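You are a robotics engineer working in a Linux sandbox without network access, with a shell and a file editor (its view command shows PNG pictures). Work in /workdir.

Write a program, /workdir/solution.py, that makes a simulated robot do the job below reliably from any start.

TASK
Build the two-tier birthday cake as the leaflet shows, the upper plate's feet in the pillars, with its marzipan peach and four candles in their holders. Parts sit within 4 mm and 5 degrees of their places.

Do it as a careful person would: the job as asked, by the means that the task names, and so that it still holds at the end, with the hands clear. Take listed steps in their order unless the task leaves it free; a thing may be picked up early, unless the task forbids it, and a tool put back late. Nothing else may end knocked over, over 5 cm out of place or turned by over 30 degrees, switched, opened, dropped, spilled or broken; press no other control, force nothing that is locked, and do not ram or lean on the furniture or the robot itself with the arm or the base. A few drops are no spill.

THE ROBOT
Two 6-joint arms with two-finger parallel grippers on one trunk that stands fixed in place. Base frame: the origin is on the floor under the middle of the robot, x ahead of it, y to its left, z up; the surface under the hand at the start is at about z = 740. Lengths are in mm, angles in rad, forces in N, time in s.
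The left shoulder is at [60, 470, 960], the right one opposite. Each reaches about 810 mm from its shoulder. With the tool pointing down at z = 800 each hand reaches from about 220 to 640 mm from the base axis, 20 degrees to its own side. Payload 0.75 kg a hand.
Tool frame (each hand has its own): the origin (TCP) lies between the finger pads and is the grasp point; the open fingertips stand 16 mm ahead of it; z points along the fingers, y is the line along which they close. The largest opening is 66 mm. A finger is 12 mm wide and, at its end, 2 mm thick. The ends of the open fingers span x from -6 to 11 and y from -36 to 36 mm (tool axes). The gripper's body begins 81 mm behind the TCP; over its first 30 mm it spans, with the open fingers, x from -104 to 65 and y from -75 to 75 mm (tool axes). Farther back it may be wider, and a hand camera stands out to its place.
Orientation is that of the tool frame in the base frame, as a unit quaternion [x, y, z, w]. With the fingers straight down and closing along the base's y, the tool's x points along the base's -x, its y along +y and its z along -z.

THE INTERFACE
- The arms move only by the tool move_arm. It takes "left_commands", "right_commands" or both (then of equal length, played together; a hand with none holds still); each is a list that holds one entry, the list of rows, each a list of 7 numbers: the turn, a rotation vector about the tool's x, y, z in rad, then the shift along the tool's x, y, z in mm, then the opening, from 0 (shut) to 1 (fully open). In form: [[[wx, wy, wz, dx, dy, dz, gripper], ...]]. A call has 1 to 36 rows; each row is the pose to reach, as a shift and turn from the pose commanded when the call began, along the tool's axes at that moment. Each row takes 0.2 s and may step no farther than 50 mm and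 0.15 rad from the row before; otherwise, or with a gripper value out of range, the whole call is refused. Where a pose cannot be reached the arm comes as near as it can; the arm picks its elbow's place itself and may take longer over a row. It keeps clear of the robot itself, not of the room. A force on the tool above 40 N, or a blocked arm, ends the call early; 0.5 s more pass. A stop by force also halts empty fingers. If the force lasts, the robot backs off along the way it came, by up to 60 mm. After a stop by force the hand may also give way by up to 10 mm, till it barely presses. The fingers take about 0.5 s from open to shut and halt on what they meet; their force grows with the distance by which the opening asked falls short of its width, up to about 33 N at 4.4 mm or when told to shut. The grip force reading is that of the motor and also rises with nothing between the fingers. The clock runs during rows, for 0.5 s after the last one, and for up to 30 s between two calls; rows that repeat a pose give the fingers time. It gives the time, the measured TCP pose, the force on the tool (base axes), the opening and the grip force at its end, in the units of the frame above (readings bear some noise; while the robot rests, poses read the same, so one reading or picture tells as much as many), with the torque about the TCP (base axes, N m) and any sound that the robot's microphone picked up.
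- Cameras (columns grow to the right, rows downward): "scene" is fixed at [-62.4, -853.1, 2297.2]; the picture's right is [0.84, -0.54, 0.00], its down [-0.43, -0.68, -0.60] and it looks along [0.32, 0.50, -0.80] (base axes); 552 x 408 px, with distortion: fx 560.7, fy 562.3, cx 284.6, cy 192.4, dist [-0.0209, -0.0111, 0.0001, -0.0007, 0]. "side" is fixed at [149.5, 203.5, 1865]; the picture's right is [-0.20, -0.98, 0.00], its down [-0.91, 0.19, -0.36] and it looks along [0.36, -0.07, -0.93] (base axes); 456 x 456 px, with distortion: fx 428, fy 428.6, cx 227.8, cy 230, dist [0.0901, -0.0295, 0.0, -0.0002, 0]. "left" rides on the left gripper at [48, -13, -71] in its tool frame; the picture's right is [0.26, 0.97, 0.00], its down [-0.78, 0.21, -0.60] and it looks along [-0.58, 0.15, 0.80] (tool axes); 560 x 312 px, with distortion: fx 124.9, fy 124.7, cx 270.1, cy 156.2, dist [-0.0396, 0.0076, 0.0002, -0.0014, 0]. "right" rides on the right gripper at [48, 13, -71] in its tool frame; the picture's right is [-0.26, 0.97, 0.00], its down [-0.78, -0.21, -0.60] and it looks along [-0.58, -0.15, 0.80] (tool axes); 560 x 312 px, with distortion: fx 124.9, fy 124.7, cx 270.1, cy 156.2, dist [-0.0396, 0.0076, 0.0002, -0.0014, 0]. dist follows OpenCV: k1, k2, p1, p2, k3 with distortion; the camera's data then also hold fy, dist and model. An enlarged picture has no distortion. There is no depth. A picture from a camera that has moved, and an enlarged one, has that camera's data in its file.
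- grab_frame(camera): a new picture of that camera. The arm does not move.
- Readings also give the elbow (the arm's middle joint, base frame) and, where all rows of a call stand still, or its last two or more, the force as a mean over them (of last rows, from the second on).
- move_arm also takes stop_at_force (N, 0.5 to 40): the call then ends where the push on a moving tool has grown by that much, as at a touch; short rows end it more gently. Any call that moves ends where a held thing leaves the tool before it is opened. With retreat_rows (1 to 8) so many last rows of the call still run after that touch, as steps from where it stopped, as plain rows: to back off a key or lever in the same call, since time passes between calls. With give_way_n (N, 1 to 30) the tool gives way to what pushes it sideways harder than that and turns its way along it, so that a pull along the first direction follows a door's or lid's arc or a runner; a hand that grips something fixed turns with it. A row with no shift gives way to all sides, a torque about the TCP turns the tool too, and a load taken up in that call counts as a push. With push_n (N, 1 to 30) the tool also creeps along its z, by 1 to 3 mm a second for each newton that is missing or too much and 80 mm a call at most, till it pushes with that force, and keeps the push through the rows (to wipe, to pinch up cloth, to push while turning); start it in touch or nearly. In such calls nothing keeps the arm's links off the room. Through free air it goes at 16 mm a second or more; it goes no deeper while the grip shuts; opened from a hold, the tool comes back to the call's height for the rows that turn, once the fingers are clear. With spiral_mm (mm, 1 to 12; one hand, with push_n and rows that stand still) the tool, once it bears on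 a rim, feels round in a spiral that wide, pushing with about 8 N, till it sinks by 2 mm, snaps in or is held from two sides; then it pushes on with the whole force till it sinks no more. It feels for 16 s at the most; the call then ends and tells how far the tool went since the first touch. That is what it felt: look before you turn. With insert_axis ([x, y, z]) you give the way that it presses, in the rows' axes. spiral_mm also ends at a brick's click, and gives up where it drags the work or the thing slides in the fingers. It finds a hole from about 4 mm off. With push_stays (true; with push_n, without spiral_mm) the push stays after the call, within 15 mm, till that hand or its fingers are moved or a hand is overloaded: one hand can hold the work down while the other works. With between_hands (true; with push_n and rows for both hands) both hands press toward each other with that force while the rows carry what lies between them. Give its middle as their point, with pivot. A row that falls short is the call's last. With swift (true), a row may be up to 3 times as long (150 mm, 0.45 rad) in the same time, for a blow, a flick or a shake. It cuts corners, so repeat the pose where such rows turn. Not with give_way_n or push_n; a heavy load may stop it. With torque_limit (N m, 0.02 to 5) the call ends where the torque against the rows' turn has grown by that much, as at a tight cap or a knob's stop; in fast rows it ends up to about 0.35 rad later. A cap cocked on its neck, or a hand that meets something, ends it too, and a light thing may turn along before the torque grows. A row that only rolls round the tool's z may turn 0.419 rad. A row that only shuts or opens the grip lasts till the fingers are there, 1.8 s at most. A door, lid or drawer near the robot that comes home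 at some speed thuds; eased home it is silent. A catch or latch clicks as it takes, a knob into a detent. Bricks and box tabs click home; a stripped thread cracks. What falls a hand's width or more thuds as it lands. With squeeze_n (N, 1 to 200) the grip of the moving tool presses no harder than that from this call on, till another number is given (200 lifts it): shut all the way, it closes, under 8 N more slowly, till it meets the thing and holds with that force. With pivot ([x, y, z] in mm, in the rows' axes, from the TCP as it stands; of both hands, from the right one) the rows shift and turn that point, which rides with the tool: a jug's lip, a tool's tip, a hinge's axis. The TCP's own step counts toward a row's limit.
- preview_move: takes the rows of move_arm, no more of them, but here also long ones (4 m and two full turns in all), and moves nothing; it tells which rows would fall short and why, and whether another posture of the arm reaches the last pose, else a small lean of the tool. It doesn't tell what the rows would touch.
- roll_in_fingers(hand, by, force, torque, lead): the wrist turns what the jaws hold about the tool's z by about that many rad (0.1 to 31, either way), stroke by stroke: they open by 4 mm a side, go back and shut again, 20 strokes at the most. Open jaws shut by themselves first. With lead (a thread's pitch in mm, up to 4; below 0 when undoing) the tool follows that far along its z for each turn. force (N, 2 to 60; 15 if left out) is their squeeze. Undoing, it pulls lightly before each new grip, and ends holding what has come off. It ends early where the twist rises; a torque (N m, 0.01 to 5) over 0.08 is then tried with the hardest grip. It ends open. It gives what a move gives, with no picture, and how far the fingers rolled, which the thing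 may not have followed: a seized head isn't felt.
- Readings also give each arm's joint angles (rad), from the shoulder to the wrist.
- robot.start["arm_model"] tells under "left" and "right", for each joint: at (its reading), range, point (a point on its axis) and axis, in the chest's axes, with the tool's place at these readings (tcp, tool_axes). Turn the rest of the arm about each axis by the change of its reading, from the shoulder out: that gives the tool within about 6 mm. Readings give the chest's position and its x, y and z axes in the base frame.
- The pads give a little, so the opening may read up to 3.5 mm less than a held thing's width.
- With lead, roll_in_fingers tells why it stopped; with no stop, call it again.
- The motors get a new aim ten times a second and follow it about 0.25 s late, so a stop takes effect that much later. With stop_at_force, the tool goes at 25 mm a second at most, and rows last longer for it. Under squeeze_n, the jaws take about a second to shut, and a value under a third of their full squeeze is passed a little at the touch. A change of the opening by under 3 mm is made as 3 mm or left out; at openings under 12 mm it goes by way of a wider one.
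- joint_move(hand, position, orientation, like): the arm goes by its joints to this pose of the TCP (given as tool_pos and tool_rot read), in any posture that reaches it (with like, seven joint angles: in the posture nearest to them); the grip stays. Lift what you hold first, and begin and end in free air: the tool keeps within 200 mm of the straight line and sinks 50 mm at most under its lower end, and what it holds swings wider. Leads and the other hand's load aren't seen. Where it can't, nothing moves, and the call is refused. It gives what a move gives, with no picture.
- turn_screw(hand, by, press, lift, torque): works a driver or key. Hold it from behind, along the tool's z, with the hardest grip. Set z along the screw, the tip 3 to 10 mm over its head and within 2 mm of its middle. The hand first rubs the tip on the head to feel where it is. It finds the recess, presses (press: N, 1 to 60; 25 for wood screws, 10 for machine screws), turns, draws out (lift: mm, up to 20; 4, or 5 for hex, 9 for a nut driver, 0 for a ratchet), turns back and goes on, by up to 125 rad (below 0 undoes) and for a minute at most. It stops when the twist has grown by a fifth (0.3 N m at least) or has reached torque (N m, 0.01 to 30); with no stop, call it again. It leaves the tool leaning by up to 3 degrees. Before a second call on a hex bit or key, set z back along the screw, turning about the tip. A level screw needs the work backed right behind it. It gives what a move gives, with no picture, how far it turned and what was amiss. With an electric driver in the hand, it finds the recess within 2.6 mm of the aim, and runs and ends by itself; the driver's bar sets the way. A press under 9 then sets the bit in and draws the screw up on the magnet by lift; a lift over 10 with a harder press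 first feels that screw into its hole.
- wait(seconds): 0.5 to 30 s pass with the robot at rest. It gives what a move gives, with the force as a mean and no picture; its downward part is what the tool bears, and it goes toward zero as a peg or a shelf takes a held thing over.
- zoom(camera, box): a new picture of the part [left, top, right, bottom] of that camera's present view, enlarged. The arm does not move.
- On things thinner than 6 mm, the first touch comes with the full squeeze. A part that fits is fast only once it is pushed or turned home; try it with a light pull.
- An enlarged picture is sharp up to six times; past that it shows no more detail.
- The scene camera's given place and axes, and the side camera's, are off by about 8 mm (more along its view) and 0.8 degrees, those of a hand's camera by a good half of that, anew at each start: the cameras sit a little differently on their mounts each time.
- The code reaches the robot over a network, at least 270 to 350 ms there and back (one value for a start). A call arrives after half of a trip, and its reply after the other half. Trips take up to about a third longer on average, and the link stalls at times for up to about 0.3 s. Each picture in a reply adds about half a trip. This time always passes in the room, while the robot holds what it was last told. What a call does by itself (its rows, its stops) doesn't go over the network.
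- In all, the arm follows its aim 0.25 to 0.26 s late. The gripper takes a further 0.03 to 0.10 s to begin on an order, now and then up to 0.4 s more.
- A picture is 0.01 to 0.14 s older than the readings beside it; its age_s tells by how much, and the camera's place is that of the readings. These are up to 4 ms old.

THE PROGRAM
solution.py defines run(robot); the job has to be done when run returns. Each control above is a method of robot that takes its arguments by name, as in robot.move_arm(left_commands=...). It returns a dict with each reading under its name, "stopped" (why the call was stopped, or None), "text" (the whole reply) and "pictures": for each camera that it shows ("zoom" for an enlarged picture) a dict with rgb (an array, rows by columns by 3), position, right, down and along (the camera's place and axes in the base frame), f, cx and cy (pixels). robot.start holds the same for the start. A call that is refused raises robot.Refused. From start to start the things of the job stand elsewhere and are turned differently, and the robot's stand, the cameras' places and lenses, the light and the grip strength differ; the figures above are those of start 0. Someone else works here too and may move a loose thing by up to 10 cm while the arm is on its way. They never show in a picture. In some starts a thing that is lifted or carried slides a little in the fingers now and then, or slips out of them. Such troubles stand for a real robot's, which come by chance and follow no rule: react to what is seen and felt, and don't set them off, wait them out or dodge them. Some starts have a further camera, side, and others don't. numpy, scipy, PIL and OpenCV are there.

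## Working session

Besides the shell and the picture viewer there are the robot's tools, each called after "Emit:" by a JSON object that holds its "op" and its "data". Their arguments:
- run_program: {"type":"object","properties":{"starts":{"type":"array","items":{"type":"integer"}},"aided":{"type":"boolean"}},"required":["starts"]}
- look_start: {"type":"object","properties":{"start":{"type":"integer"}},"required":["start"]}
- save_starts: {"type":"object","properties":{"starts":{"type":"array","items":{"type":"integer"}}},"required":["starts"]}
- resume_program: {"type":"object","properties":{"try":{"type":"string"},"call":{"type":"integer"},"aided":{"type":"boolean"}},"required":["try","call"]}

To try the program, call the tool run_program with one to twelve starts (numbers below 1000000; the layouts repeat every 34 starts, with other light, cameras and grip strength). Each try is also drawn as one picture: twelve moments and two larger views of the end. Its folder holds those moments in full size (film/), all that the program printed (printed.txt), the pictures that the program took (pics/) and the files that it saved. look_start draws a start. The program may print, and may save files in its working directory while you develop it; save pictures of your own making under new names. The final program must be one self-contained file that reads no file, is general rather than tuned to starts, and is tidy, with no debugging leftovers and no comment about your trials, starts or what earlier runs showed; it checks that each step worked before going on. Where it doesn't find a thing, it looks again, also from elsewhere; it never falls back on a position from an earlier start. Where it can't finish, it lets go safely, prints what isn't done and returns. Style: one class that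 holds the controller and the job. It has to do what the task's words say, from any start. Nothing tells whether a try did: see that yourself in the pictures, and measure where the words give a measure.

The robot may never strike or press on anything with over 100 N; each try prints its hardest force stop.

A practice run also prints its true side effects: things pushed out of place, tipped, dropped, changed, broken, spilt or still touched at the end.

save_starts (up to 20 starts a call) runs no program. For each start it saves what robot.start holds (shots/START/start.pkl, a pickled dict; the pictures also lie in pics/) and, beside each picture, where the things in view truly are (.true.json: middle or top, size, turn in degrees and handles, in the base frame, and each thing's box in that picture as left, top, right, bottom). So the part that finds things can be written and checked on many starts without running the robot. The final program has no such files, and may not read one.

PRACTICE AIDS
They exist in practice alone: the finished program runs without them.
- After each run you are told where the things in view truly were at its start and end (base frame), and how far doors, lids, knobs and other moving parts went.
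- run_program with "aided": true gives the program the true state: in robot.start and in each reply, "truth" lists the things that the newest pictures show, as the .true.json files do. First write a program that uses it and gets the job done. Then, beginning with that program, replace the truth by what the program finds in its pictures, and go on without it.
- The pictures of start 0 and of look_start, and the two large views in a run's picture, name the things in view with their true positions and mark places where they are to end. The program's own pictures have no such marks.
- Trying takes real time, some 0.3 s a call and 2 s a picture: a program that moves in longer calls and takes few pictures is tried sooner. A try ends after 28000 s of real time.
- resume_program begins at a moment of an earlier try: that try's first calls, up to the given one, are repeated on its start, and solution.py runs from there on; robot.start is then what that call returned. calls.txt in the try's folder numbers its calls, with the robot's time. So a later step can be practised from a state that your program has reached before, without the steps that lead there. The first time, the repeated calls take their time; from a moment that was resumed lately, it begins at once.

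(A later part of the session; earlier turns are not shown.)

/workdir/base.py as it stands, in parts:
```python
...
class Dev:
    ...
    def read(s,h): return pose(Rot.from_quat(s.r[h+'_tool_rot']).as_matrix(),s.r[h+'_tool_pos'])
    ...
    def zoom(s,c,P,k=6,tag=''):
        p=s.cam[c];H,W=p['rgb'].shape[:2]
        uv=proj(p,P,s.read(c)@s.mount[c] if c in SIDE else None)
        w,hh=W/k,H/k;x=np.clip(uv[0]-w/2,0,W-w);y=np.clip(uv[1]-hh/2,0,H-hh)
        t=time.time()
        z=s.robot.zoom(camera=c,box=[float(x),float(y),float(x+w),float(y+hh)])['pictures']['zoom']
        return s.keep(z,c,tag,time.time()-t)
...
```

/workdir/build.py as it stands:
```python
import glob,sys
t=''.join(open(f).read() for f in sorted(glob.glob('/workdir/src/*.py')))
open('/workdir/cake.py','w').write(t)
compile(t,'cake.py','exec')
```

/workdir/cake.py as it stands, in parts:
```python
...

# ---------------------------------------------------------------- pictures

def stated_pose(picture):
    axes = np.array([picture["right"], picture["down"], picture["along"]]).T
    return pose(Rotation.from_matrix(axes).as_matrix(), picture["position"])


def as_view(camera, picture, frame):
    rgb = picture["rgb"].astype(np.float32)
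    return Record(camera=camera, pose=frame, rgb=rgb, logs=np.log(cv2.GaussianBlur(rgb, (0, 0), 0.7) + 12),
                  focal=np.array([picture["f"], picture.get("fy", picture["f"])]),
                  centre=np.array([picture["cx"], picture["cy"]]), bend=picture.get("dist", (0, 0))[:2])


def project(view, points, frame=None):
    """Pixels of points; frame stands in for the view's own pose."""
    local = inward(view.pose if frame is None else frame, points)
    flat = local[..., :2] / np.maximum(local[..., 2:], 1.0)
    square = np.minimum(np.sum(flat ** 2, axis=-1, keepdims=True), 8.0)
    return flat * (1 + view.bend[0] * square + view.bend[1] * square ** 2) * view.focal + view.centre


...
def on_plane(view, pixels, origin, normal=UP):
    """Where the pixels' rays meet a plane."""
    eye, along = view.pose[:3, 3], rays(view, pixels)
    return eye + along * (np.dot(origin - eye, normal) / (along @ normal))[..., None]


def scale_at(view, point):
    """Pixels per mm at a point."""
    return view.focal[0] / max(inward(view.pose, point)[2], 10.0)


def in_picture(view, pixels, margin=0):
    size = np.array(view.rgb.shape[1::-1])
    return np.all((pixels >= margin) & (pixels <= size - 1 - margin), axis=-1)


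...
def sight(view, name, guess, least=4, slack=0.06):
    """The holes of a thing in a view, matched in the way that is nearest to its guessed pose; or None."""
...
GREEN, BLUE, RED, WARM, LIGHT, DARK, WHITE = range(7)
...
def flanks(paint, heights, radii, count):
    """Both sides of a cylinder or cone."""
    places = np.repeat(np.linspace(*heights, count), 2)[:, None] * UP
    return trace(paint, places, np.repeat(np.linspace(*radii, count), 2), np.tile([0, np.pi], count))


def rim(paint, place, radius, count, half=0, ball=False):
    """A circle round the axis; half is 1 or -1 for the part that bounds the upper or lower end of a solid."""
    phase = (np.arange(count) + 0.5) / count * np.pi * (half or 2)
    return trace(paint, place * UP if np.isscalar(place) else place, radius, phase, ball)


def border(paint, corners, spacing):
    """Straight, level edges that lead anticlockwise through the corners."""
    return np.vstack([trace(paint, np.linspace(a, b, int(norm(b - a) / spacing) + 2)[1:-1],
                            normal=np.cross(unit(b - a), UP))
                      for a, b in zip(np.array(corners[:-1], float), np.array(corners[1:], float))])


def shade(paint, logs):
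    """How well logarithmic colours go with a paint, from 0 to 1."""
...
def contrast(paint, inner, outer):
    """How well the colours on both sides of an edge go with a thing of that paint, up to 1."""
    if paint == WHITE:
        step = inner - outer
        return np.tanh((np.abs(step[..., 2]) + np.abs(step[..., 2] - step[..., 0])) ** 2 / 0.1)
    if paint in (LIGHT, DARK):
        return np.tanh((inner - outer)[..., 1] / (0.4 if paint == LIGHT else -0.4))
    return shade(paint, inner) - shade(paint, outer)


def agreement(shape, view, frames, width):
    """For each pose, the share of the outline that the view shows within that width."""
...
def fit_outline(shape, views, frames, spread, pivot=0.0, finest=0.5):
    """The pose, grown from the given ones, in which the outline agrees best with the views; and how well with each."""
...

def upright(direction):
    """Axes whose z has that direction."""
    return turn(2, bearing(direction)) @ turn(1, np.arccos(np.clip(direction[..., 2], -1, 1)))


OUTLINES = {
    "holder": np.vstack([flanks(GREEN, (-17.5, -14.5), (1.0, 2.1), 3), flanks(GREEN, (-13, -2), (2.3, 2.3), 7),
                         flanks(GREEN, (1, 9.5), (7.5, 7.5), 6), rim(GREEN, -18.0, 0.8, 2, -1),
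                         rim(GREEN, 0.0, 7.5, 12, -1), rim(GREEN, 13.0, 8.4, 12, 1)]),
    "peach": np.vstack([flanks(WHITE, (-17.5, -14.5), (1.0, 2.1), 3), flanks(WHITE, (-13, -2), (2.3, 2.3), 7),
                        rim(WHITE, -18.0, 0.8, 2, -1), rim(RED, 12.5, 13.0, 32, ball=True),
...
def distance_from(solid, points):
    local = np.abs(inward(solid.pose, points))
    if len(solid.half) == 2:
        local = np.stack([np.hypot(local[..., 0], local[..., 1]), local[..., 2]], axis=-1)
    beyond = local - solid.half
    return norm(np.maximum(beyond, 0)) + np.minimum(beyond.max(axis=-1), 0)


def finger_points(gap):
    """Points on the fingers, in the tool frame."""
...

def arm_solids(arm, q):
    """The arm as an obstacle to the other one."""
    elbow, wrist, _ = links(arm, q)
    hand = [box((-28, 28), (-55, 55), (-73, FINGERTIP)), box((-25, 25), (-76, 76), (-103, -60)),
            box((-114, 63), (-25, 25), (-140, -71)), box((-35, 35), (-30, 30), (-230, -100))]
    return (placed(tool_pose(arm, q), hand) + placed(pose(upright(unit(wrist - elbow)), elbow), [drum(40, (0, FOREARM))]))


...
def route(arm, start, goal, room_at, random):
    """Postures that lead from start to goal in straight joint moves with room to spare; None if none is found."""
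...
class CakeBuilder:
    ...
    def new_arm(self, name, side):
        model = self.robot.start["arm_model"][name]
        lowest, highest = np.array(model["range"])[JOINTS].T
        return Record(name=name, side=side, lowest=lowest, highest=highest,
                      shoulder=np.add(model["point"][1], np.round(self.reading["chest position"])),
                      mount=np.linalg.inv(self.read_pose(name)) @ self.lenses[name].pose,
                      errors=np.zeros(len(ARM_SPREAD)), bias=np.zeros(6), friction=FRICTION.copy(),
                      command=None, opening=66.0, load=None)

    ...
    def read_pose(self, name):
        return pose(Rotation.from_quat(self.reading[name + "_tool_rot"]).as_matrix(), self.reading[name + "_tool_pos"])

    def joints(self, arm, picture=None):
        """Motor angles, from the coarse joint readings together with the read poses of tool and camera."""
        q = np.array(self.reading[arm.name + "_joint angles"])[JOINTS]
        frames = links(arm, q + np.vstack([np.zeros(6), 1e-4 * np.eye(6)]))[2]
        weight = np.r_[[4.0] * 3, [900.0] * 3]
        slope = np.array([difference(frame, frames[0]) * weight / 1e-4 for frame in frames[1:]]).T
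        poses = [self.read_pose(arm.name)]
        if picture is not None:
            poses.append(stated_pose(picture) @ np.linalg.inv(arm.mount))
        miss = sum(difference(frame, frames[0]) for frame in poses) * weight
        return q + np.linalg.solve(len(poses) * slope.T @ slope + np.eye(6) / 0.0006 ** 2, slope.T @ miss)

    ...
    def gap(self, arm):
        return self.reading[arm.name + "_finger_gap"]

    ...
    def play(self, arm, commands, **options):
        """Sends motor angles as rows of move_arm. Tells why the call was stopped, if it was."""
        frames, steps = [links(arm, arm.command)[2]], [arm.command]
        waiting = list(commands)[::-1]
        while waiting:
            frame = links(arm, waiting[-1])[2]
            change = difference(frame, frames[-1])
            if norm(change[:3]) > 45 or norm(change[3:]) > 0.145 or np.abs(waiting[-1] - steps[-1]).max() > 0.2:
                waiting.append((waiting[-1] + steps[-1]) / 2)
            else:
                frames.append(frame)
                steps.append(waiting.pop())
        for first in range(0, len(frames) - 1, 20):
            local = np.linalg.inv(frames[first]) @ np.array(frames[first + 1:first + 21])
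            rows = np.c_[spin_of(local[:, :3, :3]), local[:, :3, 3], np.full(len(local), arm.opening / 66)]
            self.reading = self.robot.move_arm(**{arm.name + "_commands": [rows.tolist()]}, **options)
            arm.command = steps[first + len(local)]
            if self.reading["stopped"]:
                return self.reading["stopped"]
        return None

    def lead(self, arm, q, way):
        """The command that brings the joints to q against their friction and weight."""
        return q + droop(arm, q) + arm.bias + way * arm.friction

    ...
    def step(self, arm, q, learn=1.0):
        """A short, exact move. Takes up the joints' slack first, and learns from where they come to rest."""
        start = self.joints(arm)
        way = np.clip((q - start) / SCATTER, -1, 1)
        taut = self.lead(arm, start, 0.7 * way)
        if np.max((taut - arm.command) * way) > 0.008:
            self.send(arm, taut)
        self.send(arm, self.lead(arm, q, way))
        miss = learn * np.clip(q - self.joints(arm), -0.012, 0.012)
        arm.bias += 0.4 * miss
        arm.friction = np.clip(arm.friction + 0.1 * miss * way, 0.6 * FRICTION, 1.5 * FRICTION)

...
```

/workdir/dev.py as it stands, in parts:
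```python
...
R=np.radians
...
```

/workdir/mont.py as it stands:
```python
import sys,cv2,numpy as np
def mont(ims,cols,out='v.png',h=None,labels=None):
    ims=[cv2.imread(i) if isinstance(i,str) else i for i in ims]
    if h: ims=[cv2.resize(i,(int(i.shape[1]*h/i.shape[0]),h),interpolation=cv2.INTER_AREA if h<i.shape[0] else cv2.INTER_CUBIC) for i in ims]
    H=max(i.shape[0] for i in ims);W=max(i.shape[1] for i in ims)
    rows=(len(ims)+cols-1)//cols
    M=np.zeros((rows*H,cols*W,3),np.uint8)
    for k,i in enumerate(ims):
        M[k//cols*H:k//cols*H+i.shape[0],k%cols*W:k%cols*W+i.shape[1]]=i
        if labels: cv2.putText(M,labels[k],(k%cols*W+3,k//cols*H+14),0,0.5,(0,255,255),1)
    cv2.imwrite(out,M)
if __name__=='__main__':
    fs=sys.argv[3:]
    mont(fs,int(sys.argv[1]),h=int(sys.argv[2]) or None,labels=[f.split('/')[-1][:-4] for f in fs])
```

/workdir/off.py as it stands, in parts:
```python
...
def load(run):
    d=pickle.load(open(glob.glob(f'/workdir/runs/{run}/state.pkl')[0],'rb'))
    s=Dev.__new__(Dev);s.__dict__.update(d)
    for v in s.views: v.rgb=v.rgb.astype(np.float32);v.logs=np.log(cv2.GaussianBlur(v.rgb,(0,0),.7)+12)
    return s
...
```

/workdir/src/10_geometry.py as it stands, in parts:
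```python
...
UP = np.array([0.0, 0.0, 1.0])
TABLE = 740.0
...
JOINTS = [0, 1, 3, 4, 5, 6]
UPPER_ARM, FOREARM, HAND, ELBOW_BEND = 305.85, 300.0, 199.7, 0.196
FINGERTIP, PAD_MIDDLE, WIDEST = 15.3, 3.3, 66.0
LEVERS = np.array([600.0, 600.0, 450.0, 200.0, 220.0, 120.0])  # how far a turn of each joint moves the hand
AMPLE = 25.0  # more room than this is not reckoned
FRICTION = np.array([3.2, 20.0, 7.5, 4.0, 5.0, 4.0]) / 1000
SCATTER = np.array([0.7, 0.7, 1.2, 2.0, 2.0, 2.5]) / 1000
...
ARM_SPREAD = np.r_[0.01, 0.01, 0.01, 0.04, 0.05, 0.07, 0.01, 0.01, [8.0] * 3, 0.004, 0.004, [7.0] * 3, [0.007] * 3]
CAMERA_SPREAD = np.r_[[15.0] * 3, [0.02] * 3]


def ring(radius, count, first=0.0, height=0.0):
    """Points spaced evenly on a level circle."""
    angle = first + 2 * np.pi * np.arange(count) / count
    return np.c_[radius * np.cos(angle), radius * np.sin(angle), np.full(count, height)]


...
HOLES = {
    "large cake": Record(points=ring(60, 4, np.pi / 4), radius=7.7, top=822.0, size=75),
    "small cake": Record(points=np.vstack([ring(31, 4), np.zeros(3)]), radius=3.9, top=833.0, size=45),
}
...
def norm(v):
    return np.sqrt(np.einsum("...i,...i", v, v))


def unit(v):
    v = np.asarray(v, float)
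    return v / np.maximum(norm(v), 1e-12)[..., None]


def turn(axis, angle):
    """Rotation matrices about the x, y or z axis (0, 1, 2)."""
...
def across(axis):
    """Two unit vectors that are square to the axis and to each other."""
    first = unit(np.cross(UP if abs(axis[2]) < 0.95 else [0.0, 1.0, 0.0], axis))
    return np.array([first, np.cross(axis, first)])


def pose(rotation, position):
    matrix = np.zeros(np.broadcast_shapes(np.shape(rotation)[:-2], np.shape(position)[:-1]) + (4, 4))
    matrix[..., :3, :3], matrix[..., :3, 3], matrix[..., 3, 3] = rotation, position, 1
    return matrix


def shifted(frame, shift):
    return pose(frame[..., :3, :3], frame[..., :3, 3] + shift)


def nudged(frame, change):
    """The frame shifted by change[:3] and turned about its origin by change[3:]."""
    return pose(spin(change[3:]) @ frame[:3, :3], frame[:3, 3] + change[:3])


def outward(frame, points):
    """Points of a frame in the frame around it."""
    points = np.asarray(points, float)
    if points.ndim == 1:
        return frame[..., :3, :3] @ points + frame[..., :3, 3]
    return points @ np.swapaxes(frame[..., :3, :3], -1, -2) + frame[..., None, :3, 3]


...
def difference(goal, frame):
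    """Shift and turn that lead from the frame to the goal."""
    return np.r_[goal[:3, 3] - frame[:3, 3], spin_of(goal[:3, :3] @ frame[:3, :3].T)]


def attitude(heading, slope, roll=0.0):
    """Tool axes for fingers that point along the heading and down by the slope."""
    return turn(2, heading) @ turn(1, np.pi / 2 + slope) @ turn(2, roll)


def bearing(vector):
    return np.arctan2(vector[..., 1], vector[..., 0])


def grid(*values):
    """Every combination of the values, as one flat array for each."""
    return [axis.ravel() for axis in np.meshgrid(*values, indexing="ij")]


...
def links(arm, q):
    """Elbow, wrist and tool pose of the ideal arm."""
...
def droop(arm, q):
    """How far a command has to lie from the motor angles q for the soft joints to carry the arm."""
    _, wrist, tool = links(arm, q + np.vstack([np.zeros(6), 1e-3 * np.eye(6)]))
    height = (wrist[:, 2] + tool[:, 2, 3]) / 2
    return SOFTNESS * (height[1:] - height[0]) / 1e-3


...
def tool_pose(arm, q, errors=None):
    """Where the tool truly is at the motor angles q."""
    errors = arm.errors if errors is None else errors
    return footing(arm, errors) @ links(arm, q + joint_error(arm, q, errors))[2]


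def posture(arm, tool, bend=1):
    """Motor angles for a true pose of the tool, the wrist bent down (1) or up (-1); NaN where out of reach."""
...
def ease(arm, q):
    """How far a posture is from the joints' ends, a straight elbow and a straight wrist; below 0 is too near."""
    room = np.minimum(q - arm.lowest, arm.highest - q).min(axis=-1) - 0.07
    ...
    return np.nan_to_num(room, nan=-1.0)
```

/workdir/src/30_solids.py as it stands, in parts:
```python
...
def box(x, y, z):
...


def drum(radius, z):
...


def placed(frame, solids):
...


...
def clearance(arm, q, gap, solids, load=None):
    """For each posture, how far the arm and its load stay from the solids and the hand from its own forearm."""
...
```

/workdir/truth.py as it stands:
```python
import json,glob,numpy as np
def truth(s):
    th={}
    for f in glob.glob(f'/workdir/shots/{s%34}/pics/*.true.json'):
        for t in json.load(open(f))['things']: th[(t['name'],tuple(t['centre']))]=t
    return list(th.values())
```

```bash
cd /workdir && cat >> src/30_solids.py <<'EOF'

FEET = ring(60, 4, np.pi / 4)
SOLIDS = {
    "table": [box((-500, 1500), (-1500, 1500), (-200, 0))],
    "stand": [box((-500, 180), (-1500, 1500), (0, 95)), box((-500, 130), (-1500, 1500), (0, 200))],
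    "room": [box((385, 900), (-1500, 1500), (-200, 900)), box((-900, 900), (590, 900), (-200, 900))],
    "large cake": [drum(116, (-82, -69)), drum(96, (-82, 1))],
    "small cake": [drum(48, (-45, 0)), drum(73, (-49, -44))],
    "riser": [drum(42, (0, 8)), drum(29, (0, 44))],
    "pillar block": [box((-50, 50), (-50, 50), (-40, 0))],
    "candle block": [box((-115, 115), (-45, 45), (-26, 0))],
}

EOF
python3 build.py; cat > sim.py <<'EOF'
from off import *
from truth import truth
def world(k):
    T=truth(k);P={'table':pose(np.eye(3),[0,0,740]),'stand':pose(np.eye(3),[0,0,740])}
    g=lambda n:[t for t in T if t['name']==n]
    for n,z in (('large cake',822),('small cake',833),('pillar block',780),('candle block',766)):
        if g(n): t=g(n)[0];P[n]=pose(turn(2,R(t['yaw'])),[*t['centre'][:2],z])
    if 'pillar block' not in P: P['pillar block']=pose(turn(2,R(g('cake pillar')[0]['yaw'])),[*np.mean([t['centre'][:2] for t in g('cake pillar')],0),780])
    if 'candle block' not in P:
        C=g('birthday candle');A=turn(2,R(C[0]['yaw']));P['candle block']=pose(A,np.r_[np.mean([t['centre'][:2] for t in C],0),766]+A@[20.5,-25,0])
    P['room']=pose(np.eye(3),P['large cake'][:3,3])
    return P,T
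EOF
cat > t1.py <<'EOF'
from sim import *
s=load('027_*');a=s.L;a.errors[:]=0
def rng(H,ok):
    o=[];i=0
    for k,g in itertools.groupby(ok):
        n=len(list(g))
        if k:o.append(f'{H[i]}..{H[i+n-1]}')
        i+=n
    return ' '.join(o)
H=np.arange(-150,151,3)
def feas(C,steps,S,need=0):
    res=[]
    for ro in (90,-90):
        good=np.zeros(len(H),bool)
        for bend in (1,-1):
            ok=np.ones(len(H),bool)
            for r,z,sl,g in steps:
                A=attitude(R(H),R(sl),R(ro));T=pose(A,C-r*attitude(R(H),0)[...,2]+[0,0,z]-A@[3.3,-np.sign(ro)*g/2,15.3]);q=posture(a,T,bend)
                ok&=ease(a,q)>0
                ok[ok]=clearance(a,q[ok],g,S)>need
            good|=ok
        res.append(good)
    return res
for k in range(34):
    try: P,T=world(k);C=P['small cake'][:3,3]-[0,0,49]
    except Exception as e: print(k,'?',e);continue
    S=[x for n in P if n not in('table','small cake') for x in placed(P[n],SOLIDS[n])]
    f=feas(C,((80,-5,22,66),(32,-7,9,66),(52,2,7,45)),S);y=np.degrees(bearing(P['small cake'][:3,0]));d=(H-y+45)%90-45
    S=[x for n in P if n not in('small cake',) for x in placed(P[n],SOLIDS[n])]
    p=feas(P['large cake'][:3,3]+[0,0,50],((15,0,-5,60),(90,-5,-3,60)),S)
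    print(k,C[:2],P['pillar block'][:2,3]-C[:2],'ax%d'%((y+45)%90-45),'OK ' if ((f[0]|f[1])&(np.abs(d)<13)).any() else 'NO ',rng(H,f[0]|f[1]),'| place',rng(H,p[0]|p[1]))
EOF
python3 t1.py
```

```text
0 [703. 450.] [-204. -126.] ax26 OK  -36..15 48..51 | place -93..21
1 [473. 388.] [ -33. -149.] ax7 NO  -39..-27 27..36 | place -102..15
2 ? 'large cake'
3 [665. 276.] [-183.  -36.] ax20 OK  -72..-15 | place -102..15
4 [662. 294.] [-225.5   12. ] ax3 NO  -72..-21 21..21 | place -105..27
5 [491. 524.] [  32.   -152.75] ax-2 OK  -42..69 | place -108..42
6 [705. 378.] [-229. -126.] ax23 OK  -42..18 42..42 | place -90..9
7 [629. 400.] [ -83. -174.] ax-38 OK  -36..36 | place -90..9
8 [467. 525.] [  87.5 -211.5] ax27 OK  -30..-30 30..87 | place -108..36
9 [591. 474.] [-115.   -180.25] ax11 OK  -30..36 | place -105..27
10 ? 'large cake'
11 ? 'large cake'
12 [519. 535.] [ -75. -168.] ax16 OK  -39..36 | place -108..42
13 [599. 428.] [ -47. -165.] ax-1 OK  -30..42 | place -90..9
14 [676. 407.] [-185. -183.] ax-10 OK  -33..30 | place -90..9
15 [562. 446.] [-116. -163.] ax14 OK  -36..27 | place -93..21
16 ? 'large cake'
17 [673. 316.] [-229.5  -52.5] ax-28 OK  -69..-6 | place -105..27
18 ? 'large cake'
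19 [716. 435.] [-257.5  -129.25] ax-17 OK  -39..45 | place -93..21
20 [635. 451.] [-196.5 -140.5] ax32 NO  -36..18 54..57 | place -105..27
21 [525. 452.] [ -48.75 -159.75] ax-6 OK  -36..39 | place -105..27
22 [438. 464.] [  99.5 -187.5] ax-25 OK  42..87 | place -105..27
23 ? 'large cake'
24 [632. 410.] [ -91. -191.] ax-35 OK  -33..42 | place -102..15
25 [629. 398.] [ -98. -164.] ax3 OK  -36..30 | place -90..9
26 ? 'large cake'
27 [618. 416.] [-197. -171.] ax-6 OK  -33..33 54..63 | place -102..15
28 [632. 412.] [ -82. -172.] ax-28 OK  -33..33 | place -90..9
29 ? 'large cake'
30 [617. 359.] [-169. -125.] ax-2 OK  -48..12 | place -102..15
31 ? 'large cake'
32 ? 'large cake'
33 [481. 415.] [ 117.5 -183.5] ax-20 OK  -33..-21 21..81 | place -102..15
```

```bash
cd /workdir
python3 - <<'EOF'
p='/workdir/src/10_geometry.py';t=open(p).read()
t=t.replace('CAMERA_SPREAD = np.r_[[15.0] * 3, [0.02] * 3]\n','')
t=t.replace('''def outward(frame, points):''','''def backed(tool, distance):
    """The tool pose drawn back along the fingers."""
    return shifted(tool, -distance * tool[..., :3, 2])


def outward(frame, points):''')
t=t.replace('''def bearing(vector):''','''def upright(direction):
    """Axes whose z has that direction."""
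    return turn(2, bearing(direction)) @ turn(1, np.arccos(np.clip(direction[..., 2], -1, 1)))


def wrap(angle, period=2 * np.pi):
    return (angle + period / 2) % period - period / 2


def bearing(vector):''')
open(p,'w').write(t)
p='/workdir/src/25_outline.py';t=open(p).read()
t=t[:t.index('def upright')].rstrip()+'\n\n'
t=t.replace("np.tanh((inner - outer)[..., 1] / (0.4 if paint == LIGHT else -0.4))","np.tanh((inner - outer)[..., 0] / (0.3 if paint == LIGHT else -0.2))")
open(p,'w').write(t)
p='/workdir/src/30_solids.py';t=open(p).read()
t=t[:t.index('FEET = ')].rstrip()+'\n\n'
t=t.replace('''    hand = [box((-28, 28), (-55, 55), (-73, FINGERTIP)), box((-25, 25), (-76, 76), (-103, -60)),
            box((-114, 63), (-25, 25), (-140, -71)), box((-35, 35), (-30, 30), (-230, -100))]
    return (placed(tool_pose(arm, q), hand) + placed(pose(upright(unit(wrist - elbow)), elbow), [drum(40, (0, FOREARM))]))
''','''    tips, roots = gap / 2 + 10, gap / 2 + 28
    hand = [box((-10, 13), (-tips, tips), (-10, FINGERTIP)), box((-27, 28), (-roots, roots), (-73, -15)),
            box((-25, 25), (-76, 76), (-103, -70)), box((-114, 63), (-25, 25), (-140, -71)),
            box((-35, 35), (-30, 30), (-230, -100))]
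    forearm = pose(upright(unit(wrist - elbow)), elbow)
    return placed(tool_pose(arm, q), hand) + placed(forearm, [drum(40, (0, FOREARM))])
''').replace("def arm_solids(arm, q):","def arm_solids(arm, q, gap):")
open(p,'w').write(t)
EOF
cat > src/35_things.py <<'EOF'

# ---------------------------------------------------------------- the things of the job
# Cakes and blocks have their origin in the middle of their top, the leaflet in the middle of its lower edge, and a
# part on its axis at the height where it rests in its seat.

FEET = ring(60, 4, np.pi / 4)
LEAFLET_LEAN = pose(turn(1, 0.45), np.zeros(3))
SOLIDS = {
    "table": [box((-500, 1500), (-1500, 1500), (-200, 0))],
    "stand": [box((-500, 180), (-1500, 1500), (0, 95)), box((-500, 130), (-1500, 1500), (0, 200))],
    "unknown": [box((200, 1500), (-1500, 1500), (0, 150)), box((660, 1500), (-1500, 1500), (0, 320))],
    "room": [box((385, 900), (-1500, 1500), (-200, 900)), box((-900, 900), (590, 900), (-200, 900))],
    "large cake": [drum(116, (-82, -69)), drum(96, (-82, 1))],
    "small cake": [drum(48, (-45, 0)), drum(73, (-49, -44))],
    "riser": [drum(42, (0, 8)), drum(29, (0, 44))],
    "pillar block": [box((-50, 50), (-50, 50), (-40, 0))],
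    "candle block": [box((-115, 115), (-45, 45), (-26, 0))],
    "leaflet": placed(LEAFLET_LEAN, [box((0, 150), (-215, 215), (0, 300))]),
    "pillar": [drum(10.5, (0, 50)), drum(6, (-64, 0))],
    "peach": [drum(13, (0, 26)), drum(2.3, (-18, 0))],
    "holder": [drum(8, (0, 13)), drum(2.3, (-18, 0))],
    "candle": [drum(3, (0, 64))],
}

SPIKE = [((-17.5, -14.5), (1.0, 2.1), 3), ((-13, -2), (2.3, 2.3), 7)]
SQUARE = np.array([[1, 1, 0], [-1, 1, 0], [-1, -1, 0], [1, -1, 0], [1, 1, 0]])
OUTLINES = {
    "large cake": np.vstack([rim(WARM, 0.0, 92, 16, 1), rim(WARM, -66.0, 92, 16, -1)]),
    "small cake": np.vstack([rim(WARM, 0.0, 45, 16, 1), rim(WARM, -42.0, 45, 16, -1)]),
    "pillar block": np.vstack([border(paint, SQUARE * 50, 12) for paint in (WARM, LIGHT)]),
    "candle block": np.vstack([border(paint, SQUARE * [115, 45, 0], 18) for paint in (WARM, LIGHT)]),
    "leaflet": border(LIGHT, [[0, 210, 0], [0, -210, 0]], 15),
    "pillar": np.vstack([flanks(WHITE, (-63, -58), (3.4, 5.6), 2), flanks(WHITE, (-55, -3), (6, 6), 14),
                         flanks(WHITE, (1, 4), (10.5, 10.5), 2), flanks(WHITE, (10, 36), (8, 8), 6),
                         flanks(WHITE, (43, 49), (10.5, 10.5), 3), rim(WHITE, -64.0, 3, 3, -1),
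                         rim(WHITE, 0.0, 10.5, 8, -1), rim(WHITE, 50.0, 10.5, 12), rim(DARK, 50.0, 6.3, 12)]),
    "peach": np.vstack([flanks(WHITE, *piece) for piece in SPIKE]
                       + [rim(WHITE, -18.0, 0.8, 2, -1), rim(RED, 12.5, 13.0, 32, ball=True),
                          flanks(GREEN, (26.5, 29), (1.5, 1.7), 3), rim(GREEN, 29.5, 1.7, 4, 1)]),
    "holder": np.vstack([flanks(GREEN, *piece) for piece in SPIKE]
                        + [rim(GREEN, -18.0, 0.8, 2, -1), flanks(GREEN, (1, 9.5), (7.5, 7.5), 6),
                           rim(GREEN, 0.0, 7.5, 12, -1), rim(GREEN, 13.0, 8.4, 12, 1)]),
    "candle": np.vstack([flanks(BLUE, (2, 58), (3, 3), 18), rim(BLUE, 0.0, 3, 6, -1), rim(BLUE, 60.0, 3, 6, 1)]),
}

# middle and girth: height and radius of the part's body; ends: its lowest and highest point; rest: tilt and height of
# its middle when it lies on the table; seats: its places on its cake; drop: how far above its seat it is let go;
# grips: height and width of a place to hold it, and how far the fingers reach past its axis; force: the squeeze in N.
PARTS = {
    "pillar": Record(paint=WHITE, middle=28.0, girth=8.0, ends=(-64, 50), rest=(np.pi / 2, 10.5), cake="large cake",
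                     seats=FEET, drop=32.0, grips=[(28.0, 16.0, 8.0)], force=200),
    "peach": Record(paint=RED, middle=12.5, girth=13.0, ends=(-18, 26), rest=(1.25, 13.0), cake="small cake",
                    seats=np.zeros((1, 3)), drop=7.0, grips=[(12.5, 26.0, 8.0)], force=4),
    "holder": Record(paint=GREEN, middle=6.5, girth=7.5, ends=(-18, 13), rest=(np.pi / 2, 7.5), cake="small cake",
                     seats=ring(31, 4), drop=7.0, grips=[(6.5, 15.0, 5.0), (-8.0, 4.6, 3.5)], force=200),
    "candle": Record(paint=BLUE, middle=40.0, girth=3.0, ends=(0, 60), rest=(np.pi / 2, 3.0), cake="small cake",
                     seats=ring(31, 4, height=3.0), drop=3.0, grips=[(44.0, 6.0, 6.0)], force=200),
}
HEADINGS = np.radians(np.arange(-180, 180, 6.0))


def grasps(kind, lying):
    """The ways to hold a part. For each: the tool poses in the part's frame at all headings, the width between the
    fingers and a liking."""
    model = PARTS[kind]
    index, slope, roll = grid(range(len(model.grips)), np.radians(np.arange(-85, 86, 10.0)), [0, np.pi])
    height, width, bite = np.array(model.grips)[index].T
    bite = np.minimum(bite, model.rest[1] + 0.3) if lying else bite
    depth = np.clip((bite - 5 * np.abs(np.sin(slope))) / np.cos(slope), 0, 7)
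    pads = np.c_[np.full(len(index), PAD_MIDDLE), np.zeros(len(index)), FINGERTIP - depth]
    axes = attitude(HEADINGS, slope[:, None], roll[:, None])
    tools = pose(axes, height[:, None, None] * UP - np.einsum("nmij,nj->nmi", axes, pads))
    return Record(tools=tools, width=width, by_head=index == 0,
                  liking=-0.3 * index - 0.04 * roll - 0.15 * np.abs(slope - 0.5))


def beads(kind):
    """A part as a row of balls: place and radius of each."""
    return np.array([[0, 0, solid.pose[2, 3] + offset, solid.half[0]] for solid in SOLIDS[kind]
                     for offset in np.linspace(-1, 1, 5) * max(solid.half[1] - solid.half[0], 0)])


def middle_of(part):
    return outward(part.pose, PARTS[part.kind].middle * UP)


def stain(view, paint):
    """How well each pixel goes with a paint, from 0 to 1."""
    if paint != WHITE:
        return shade(paint, view.logs)
    width = int(35 * scale_at(view, on_plane(view, view.centre, TABLE * UP))) | 1
    ridge = cv2.morphologyEx(view.logs[..., 2], cv2.MORPH_TOPHAT, np.ones((width, width), np.uint8))
    return np.clip(ridge / 0.5, 0, 1)


EOF
cat > src/40_motion.py <<'EOF'
class CakeBuilder:
    """Controls the robot and builds the cake. A step that goes wrong raises RuntimeError and is tried anew."""

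    def __init__(self, robot):
        self.robot = robot
        self.reading = robot.start
        self.random = np.random.default_rng(0)
        self.lenses = {name: as_view(name, picture, stated_pose(picture))
                       for name, picture in robot.start["pictures"].items()}
        self.arms = {name: self.new_arm(name, side) for name, side in (("left", -1), ("right", 1))}
        self.places = {name: pose(np.eye(3), TABLE * UP) for name in ("table", "stand", "unknown")}
        self.parts = []

    def new_arm(self, name, side):
        model = self.robot.start["arm_model"][name]
        lowest, highest = np.array(model["range"])[JOINTS].T
        return Record(name=name, side=side, lowest=lowest, highest=highest,
                      shoulder=np.add(model["point"][1], np.round(self.reading["chest position"])),
                      mount=np.linalg.inv(self.read_pose(name)) @ self.lenses[name].pose,
                      errors=np.zeros(len(ARM_SPREAD)), bias=np.zeros(6), friction=FRICTION.copy(),
                      command=None, opening=WIDEST, load=None)

    # ------------------------------------------------------------ readings

    def read_pose(self, name):
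        return pose(Rotation.from_quat(self.reading[name + "_tool_rot"]).as_matrix(), self.reading[name + "_tool_pos"])

    def joints(self, arm, picture=None):
        """Motor angles, from the coarse joint readings together with the read poses of tool and camera."""
        q = np.array(self.reading[arm.name + "_joint angles"])[JOINTS]
        frames = links(arm, q + np.vstack([np.zeros(6), 1e-4 * np.eye(6)]))[2]
        weight = np.r_[[4.0] * 3, [900.0] * 3]
        slope = np.array([difference(frame, frames[0]) * weight / 1e-4 for frame in frames[1:]]).T
        poses = [self.read_pose(arm.name)]
        if picture is not None:
            poses.append(stated_pose(picture) @ np.linalg.inv(arm.mount))
        miss = sum(difference(frame, frames[0]) for frame in poses) * weight
        return q + np.linalg.solve(len(poses) * slope.T @ slope + np.eye(6) / 0.0006 ** 2, slope.T @ miss)

    def tool(self, arm):
        return tool_pose(arm, self.joints(arm))

    def gap(self, arm):
        return self.reading[arm.name + "_finger_gap"]

    def other(self, arm):
        return self.arms["left" if arm.name == "right" else "right"]

    def nearest_arm(self, point):
        return min(self.arms.values(), key=lambda arm: norm(point - arm.shoulder))

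    def solids(self, *without):
        """All that stands about, but for the named things and the given parts."""
        things = [(name, frame) for name, frame in self.places.items() if name not in without]
        things += [(part.kind, part.pose) for part in self.parts if not any(part is left for left in without)]
        return [solid for name, frame in things for solid in placed(frame, SOLIDS[name])]

    def neighbour(self, arm):
        """The other arm as an obstacle."""
        other = self.other(arm)
        return arm_solids(other, self.joints(other), self.gap(other))

    # ------------------------------------------------------------ motion

    def lead(self, arm, q, way):
        """The command that brings the joints to q against their friction and weight."""
        return q + droop(arm, q) + arm.bias + way * arm.friction

    def send(self, arm, command):
        frame = links(arm, command)[2]
        try:
            self.reading = self.robot.joint_move(hand=arm.name, position=frame[:3, 3].tolist(),
                                                 orientation=Rotation.from_matrix(frame[:3, :3]).as_quat().tolist(),
                                                 like=np.insert(command, 2, 0.0).tolist())
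        except self.robot.Refused as refusal:
            raise RuntimeError(f"the {arm.name} arm would not move: {refusal}") from refusal
        arm.command = command

    def step(self, arm, q, learn=True):
        """A short, exact move. Takes up the joints' slack first, and learns from where they come to rest."""
        start = self.joints(arm)
        way = np.clip((q - start) / SCATTER, -1, 1)
        taut = self.lead(arm, start, 0.7 * way)
        if np.max((taut - arm.command) * way) > 0.008:
            self.send(arm, taut)
        self.send(arm, self.lead(arm, q, way))
        if learn and not self.reading["stopped"]:
            miss = np.clip(q - self.joints(arm), -0.012, 0.012)
            arm.bias += 0.4 * miss
            arm.friction = np.clip(arm.friction + 0.1 * miss * way, 0.6 * FRICTION, 1.5 * FRICTION)

    def relax(self, arm):
        """Takes the strain off the joints, so that the arm stays where it is."""
        self.send(arm, self.lead(arm, self.joints(arm), 0.0))

    def glide(self, arm, goal, stride=15.0, within=np.inf, learn=True):
        """Moves the tool in a straight line, and again where it ends farther off than allowed."""
        start = self.tool(arm)
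        change = difference(goal, start)
        count = max(int(max(norm(change[:3]) / stride, norm(change[3:]) / 0.15) + 0.8), 1)
        path = posture(arm, np.array([nudged(start, change * (k + 1) / count) for k in range(count)]),
                       np.sign(arm.command[4]))
        if ease(arm, path).min() < -0.1 or np.abs(np.diff(np.vstack([self.joints(arm), path]), axis=0)).max() > 0.8:
            raise RuntimeError(f"the {arm.name} arm cannot follow the line")
        for q in path:
            self.step(arm, q, learn)
            self.check_move(arm)
        for _ in range(3):
            if norm((goal - self.tool(arm))[:3, 3] * [1, 1, 0.7]) > within:
                self.step(arm, path[-1], learn)

    def check_move(self, arm):
        if self.reading["stopped"] and "left the tool" not in self.reading["stopped"]:
            raise RuntimeError(self.reading["stopped"])
        if arm.load and not self.holds(arm):
            raise RuntimeError(f"the {arm.load.kind} slipped out of the {arm.name} hand")

    def holds(self, arm):
        if arm.opening > 0:
            return self.reading[arm.name + "_grip_force"] > 0.6
        return self.gap(arm) > max(arm.load.width - 9, 1.0)

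    def travel(self, arm, goal):
        """Moves the arm to a posture, round whatever is in the way."""
        solids, gap = self.solids() + self.neighbour(arm), self.gap(arm)
        load = arm.load and np.c_[outward(arm.load.pose, beads(arm.load.kind)[:, :3]), beads(arm.load.kind)[:, 3]]
        path = route(arm, self.joints(arm), goal, lambda q: clearance(arm, q, gap, solids, load), self.random)
        if path is None:
            raise RuntimeError(f"the {arm.name} arm has no free way")
        for start, end in zip(path, path[1:]):
            for q in np.linspace(start, end, int(norm((end - start) * LEVERS) / 300) + 2)[1:]:
                self.send(arm, self.lead(arm, q, np.clip((q - self.joints(arm)) / SCATTER, -1, 1)))
                self.check_move(arm)

    def park(self, arm):
        q = posture(arm, pose(attitude(0.2 * arm.side, 1.1), [350, -400 * arm.side, 1040]))
        if np.abs(q - self.joints(arm)).max() > 0.1:
            self.travel(arm, q)
            self.relax(arm)

    def grip(self, arm, opening, force=200):
        """Moves the fingers while the arm stands still."""
        arm.opening = opening
        rows = [[0, 0, 0, 0, 0, 0, opening / WIDEST]] * 3
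        self.reading = self.robot.move_arm(**{arm.name + "_commands": [rows]}, squeeze_n=force)
        if self.reading["stopped"]:
            self.send(arm, arm.command)

    # ------------------------------------------------------------ cameras

    def camera_pose(self, camera, q=None, errors=None):
        if camera not in self.arms:
            return self.lenses[camera].pose
        arm = self.arms[camera]
        errors = arm.errors if errors is None else errors
        return tool_pose(arm, self.joints(arm) if q is None else q, errors) @ nudged(arm.mount, errors[13:])

    def look(self, camera, point, margin):
        """A new view, enlarged to a margin round the point as far as the camera sees it."""
        lens, frame = self.lenses[camera], self.camera_pose(camera)
        pixels = project(lens, point + margin * ring(1.0, 8)[:, :2] @ across(unit(point - frame[:3, 3])), frame)
        size = np.array(lens.rgb.shape[1::-1])
        span = size * np.clip((np.ptp(pixels, axis=0) / size).max(), 1 / 6, 0.9)
        corner = np.clip((pixels.min(axis=0) + pixels.max(axis=0) - span) / 2, 0, size - span)
        picture = self.robot.zoom(camera=camera, box=np.r_[corner, corner + span].tolist())["pictures"]["zoom"]
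        q = self.joints(self.arms[camera], picture) if camera in self.arms else None
        view = as_view(camera, picture, self.camera_pose(camera, q))
        view.joints = q
        return view

    def vantage(self, arm, point, size, distances, slopes, cost=None, others=None):
        """Takes the hand's camera to a place from which a thing of that size is in plain view. The cost of a place
        may depend on the posture, the line of sight and its length; others stands in for the other arm."""
        count, draw = 8000, self.random.uniform
        lines = attitude(bearing(point - arm.shoulder) + draw(-2.2, 2.2, count), draw(*slopes, count))[..., 2]
        aims = unit(np.c_[draw(-0.55, 0.15, count), draw(-0.9, 0.9, count), np.ones(count)])
        lengths = draw(*distances, count)
        axes = upright(lines) @ turn(2, draw(-np.pi, np.pi, count)) @ np.swapaxes(upright(aims), 1, 2)
        eye, lens = arm.mount[:3, 3] + arm.errors[13:16], self.lenses[arm.name]
        q = posture(arm, pose(axes, point - lengths[:, None] * lines - axes @ eye), self.random.choice([-1, 1], count))
        beside = np.arccos((aims @ unit(finger_points(self.gap(arm)) - eye).T).max(axis=1))
        rims = eye + aims[:, None] + (size / lengths)[:, None, None] * ring(1.0, 4)
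        good = ((ease(arm, q) > 0.03) & (beside > np.maximum(size / lengths, 0.15))
                & in_picture(lens, project(lens, rims, arm.mount)).all(axis=1))
        q, lines, lengths = q[good], lines[good], lengths[good]
        costs = norm((q - self.joints(arm)) * LEVERS) / 1000 + (cost(q, lines, lengths) if cost else 0)
        solids = self.solids() + (self.neighbour(arm) if others is None else others)
        screens = [solid for solid in solids if distance_from(solid, point) > 3]
        best = np.argsort(costs)[:400]
        best = best[clearance(arm, q[best], self.gap(arm), solids) > AMPLE - 5]
        if not len(best):
            raise RuntimeError(f"the {arm.name} camera finds no place to look from")
        beams = point - (lengths[best, None] * np.linspace(0.1, 0.8, 20))[..., None] * lines[best, None]
        hidden = np.any([distance_from(solid, beams).min(axis=1) < 3 for solid in screens], axis=0)
        self.travel(arm, q[best[np.argmin(costs[best] + 2 * hidden)]])
        self.relax(arm)

EOF
cat > src/50_survey.py <<'EOF'
    # ------------------------------------------------------------ finding things

    def sweep(self):
        """Yields views of the whole table from the hands' cameras, from new places each time."""
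        for arm in self.arms.values():
            self.park(self.other(arm))
            for x, y in ((380, 400), (620, 400), (620, 130), (380, 130)):
                point = np.array([x, -arm.side * y, TABLE])
                self.vantage(arm, point, 100, (300, 400), (0.95, 1.5))
                yield self.look(arm.name, point, 190)

    def spot(self, name, views, top):
        """Where on the table the outline of a thing agrees best with the views, and how well."""
        headings = [0.0] if name in HOLES else np.radians(np.arange(-90, 90, 12.0))
        x, y, heading = grid(np.arange(280, 860, 14.0), np.arange(-550, 620, 14.0), headings)
        frames = pose(turn(2, heading), np.c_[x, y, np.full(len(x), top)])
        for solid in self.solids("table", "unknown", name):
            frames = frames[distance_from(solid, frames[:, :3, 3] * [1, 1, 0] + (TABLE + 46) * UP) > 10]
        shares = np.zeros(len(frames))
        for view in views:
            seen = in_picture(view, project(view, frames[:, :3, 3]))
            if seen.any():
                shares[seen] = np.maximum(shares[seen], agreement(OUTLINES[name][::2], view, frames[seen], 12.0))
        frame, shares = fit_outline(OUTLINES[name], views, frames[np.argsort(-shares)[:30]], [10, 10, 0, 0, 0, 0.1],
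                                    finest=2.0)
        return frame, shares.max()

    def find_cake(self, name):
        """Looks for a cake with one camera after the other, till its pattern of holes is seen."""
        fixed = (self.look(camera, np.array([530.0, 200.0, TABLE]), 450)
                 for camera in self.lenses if camera not in self.arms)
        for view in itertools.chain(fixed, self.sweep(), self.sweep()):
            guess = self.spot(name, [view], HOLES[name].top)[0]
            seen = sight(self.look(view.camera, guess[:3, 3], HOLES[name].size + 25), name, guess, slack=0.12)
            if seen:
                self.places[name] = seen.pose
                return
        raise RuntimeError(f"the {name} is nowhere to be seen")

    def calibrate(self):
        """Learns the errors of both arms from many views of the cakes' holes."""
        sightings = []
        for arm in self.arms.values():
            self.park(self.other(arm))
            names = ["large cake"] * 11
            if arm is self.nearest_arm(self.places["small cake"][:3, 3]):
                names += ["small cake"] * 4
            used = [self.joints(arm)]

            def sameness(q, lines, lengths):
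                return -norm((q[:, None] - used) * [3, 3, 2, 0.7, 1, 0.5]).min(axis=1).clip(0, 1.5)

            for name in names:
                known = sum(seen.view.camera == arm.name and seen.name == name for seen in sightings)
                guess, size = self.places[name], HOLES[name].size
                self.vantage(arm, guess[:3, 3], 0.8 * size, (190 if known else 260, 330), (0.55, 1.5), sameness)
                used.append(self.joints(arm))
                view = self.look(arm.name, guess[:3, 3], size + (10 if known > 2 else 30 if known else 70))
                seen = sight(view, name, guess, slack=0.08 if known > 2 else 0.22)
                if seen:
                    sightings.append(seen)
                    if known < 3:
                        self.adjust(sightings)
            if sum(seen.view.camera == arm.name for seen in sightings) < 7:
                raise RuntimeError(f"the {arm.name} camera saw the cakes too seldom")
        if self.adjust(sightings) > 1.5:
            raise RuntimeError("the views of the cakes do not agree")

    def adjust(self, sightings):
        """Fits the errors of the arms and the places of the cakes to sightings of holes. Returns the misfit."""
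        arms, names = list(self.arms.values()), sorted({seen.name for seen in sightings})
        spreads = [ARM_SPREAD] * 2 + [np.array([100.0, 100.0, 1.0])] * len(names)
        cuts, spread = np.cumsum([len(part) for part in spreads])[:-1], np.concatenate(spreads)

        def unpack(x):
            values = np.split(x * spread, cuts)
            return values[:2], {name: nudged(self.places[name], np.r_[value[:2], 0, 0, 0, value[2]])
                                for name, value in zip(names, values[2:])}

        def misfit(x):
            values, places = unpack(x)
            misses = [x]
            for arm, errors in zip(arms, values):
                own = [seen for seen in sightings if seen.view.camera == arm.name]
                frames = self.camera_pose(arm.name, np.reshape([seen.view.joints for seen in own], (-1, 6)), errors)
                for seen, frame in zip(own, frames):
                    holes = outward(places[seen.name], HOLES[seen.name].points[seen.index])
                    miss = (project(seen.view, holes, frame) - seen.pixels).ravel()
                    miss /= 0.3 + 0.15 * scale_at(seen.view, seen.pose[:3, 3])
                    misses.append(miss / (1 + np.mean(miss ** 2) / 4) ** 0.25)
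            return np.concatenate(misses)

        first = np.concatenate([arm.errors for arm in arms] + [np.zeros(3 * len(names))])
        result = least_squares(misfit, first / spread, method="lm", ftol=1e-5)
        values, places = unpack(result.x)
        self.places.update(places)
        for arm, errors in zip(arms, values):
            arm.errors = errors
        return np.sqrt(np.mean(result.fun[len(spread):] ** 2))

EOF
python3 build.py
cat > dev.py <<'EOF'
import sys,pickle,time,traceback,copy
from cake import *
import cake
np.set_printoptions(precision=2,suppress=True,linewidth=200)
R=np.radians
class Dev(CakeBuilder):
    def __init__(s,robot,run=None):
        s.t0=time.time()
        if run:
            s.__dict__.update(pickle.load(open(f'/workdir/runs/{run}','rb')));s.robot=robot;s.views=[];s.reading=robot.start;return
        s.views=[];s.tag='';s.log=[]
        super().__init__(robot)
        s.L,s.R=s.arms['left'],s.arms['right']
    def look(s,*a,**k):
        v=super().look(*a,**k)
        w=copy.copy(v);w.rgb=v.rgb.astype(np.uint8);w.logs=None;w.tag=s.tag or sys._getframe(1).f_code.co_name;w.tools={n:s.tool(a) for n,a in s.arms.items()};w.gaps={n:s.gap(a) for n,a in s.arms.items()};v.id=len(s.views);s.views.append(w)
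        return v
    def adjust(s,S):
        r=super().adjust(S);print('adjust',len(S),round(r,2),end='; ');return r
    def save(s,name='state.pkl'):
        pickle.dump({k:v for k,v in s.__dict__.items() if k!='robot'},open(name,'wb'))
EOF
cat > solution.py <<'EOF'
import sys,os; sys.path.insert(0,'/workdir')
from dev import *
def run(robot):
    s=Dev(robot)
    try:
        for a in s.arms.values(): s.relax(a)
        for a in s.arms.values(): s.park(a)
        for n in HOLES: s.find_cake(n);print(n,s.places[n][:3,3],len(s.views))
        s.places['room']=pose(np.eye(3),s.places['large cake'][:3,3])
        s.calibrate();print({n:s.places[n][:3,3] for n in HOLES},time.time()-s.t0,time.process_time())
        V=list(s.sweep())
        s.tag='leaf';P=s.places['large cake'][:3,3]+[210,-290,50]
        for y in (-100,-400):
            s.travel(s.R,posture(s.R,pose(attitude(0,.3,np.pi*.9),[450,y,1050])));s.look('right',P,330)
    finally: s.save()
EOF
```

```text
(no output)
```

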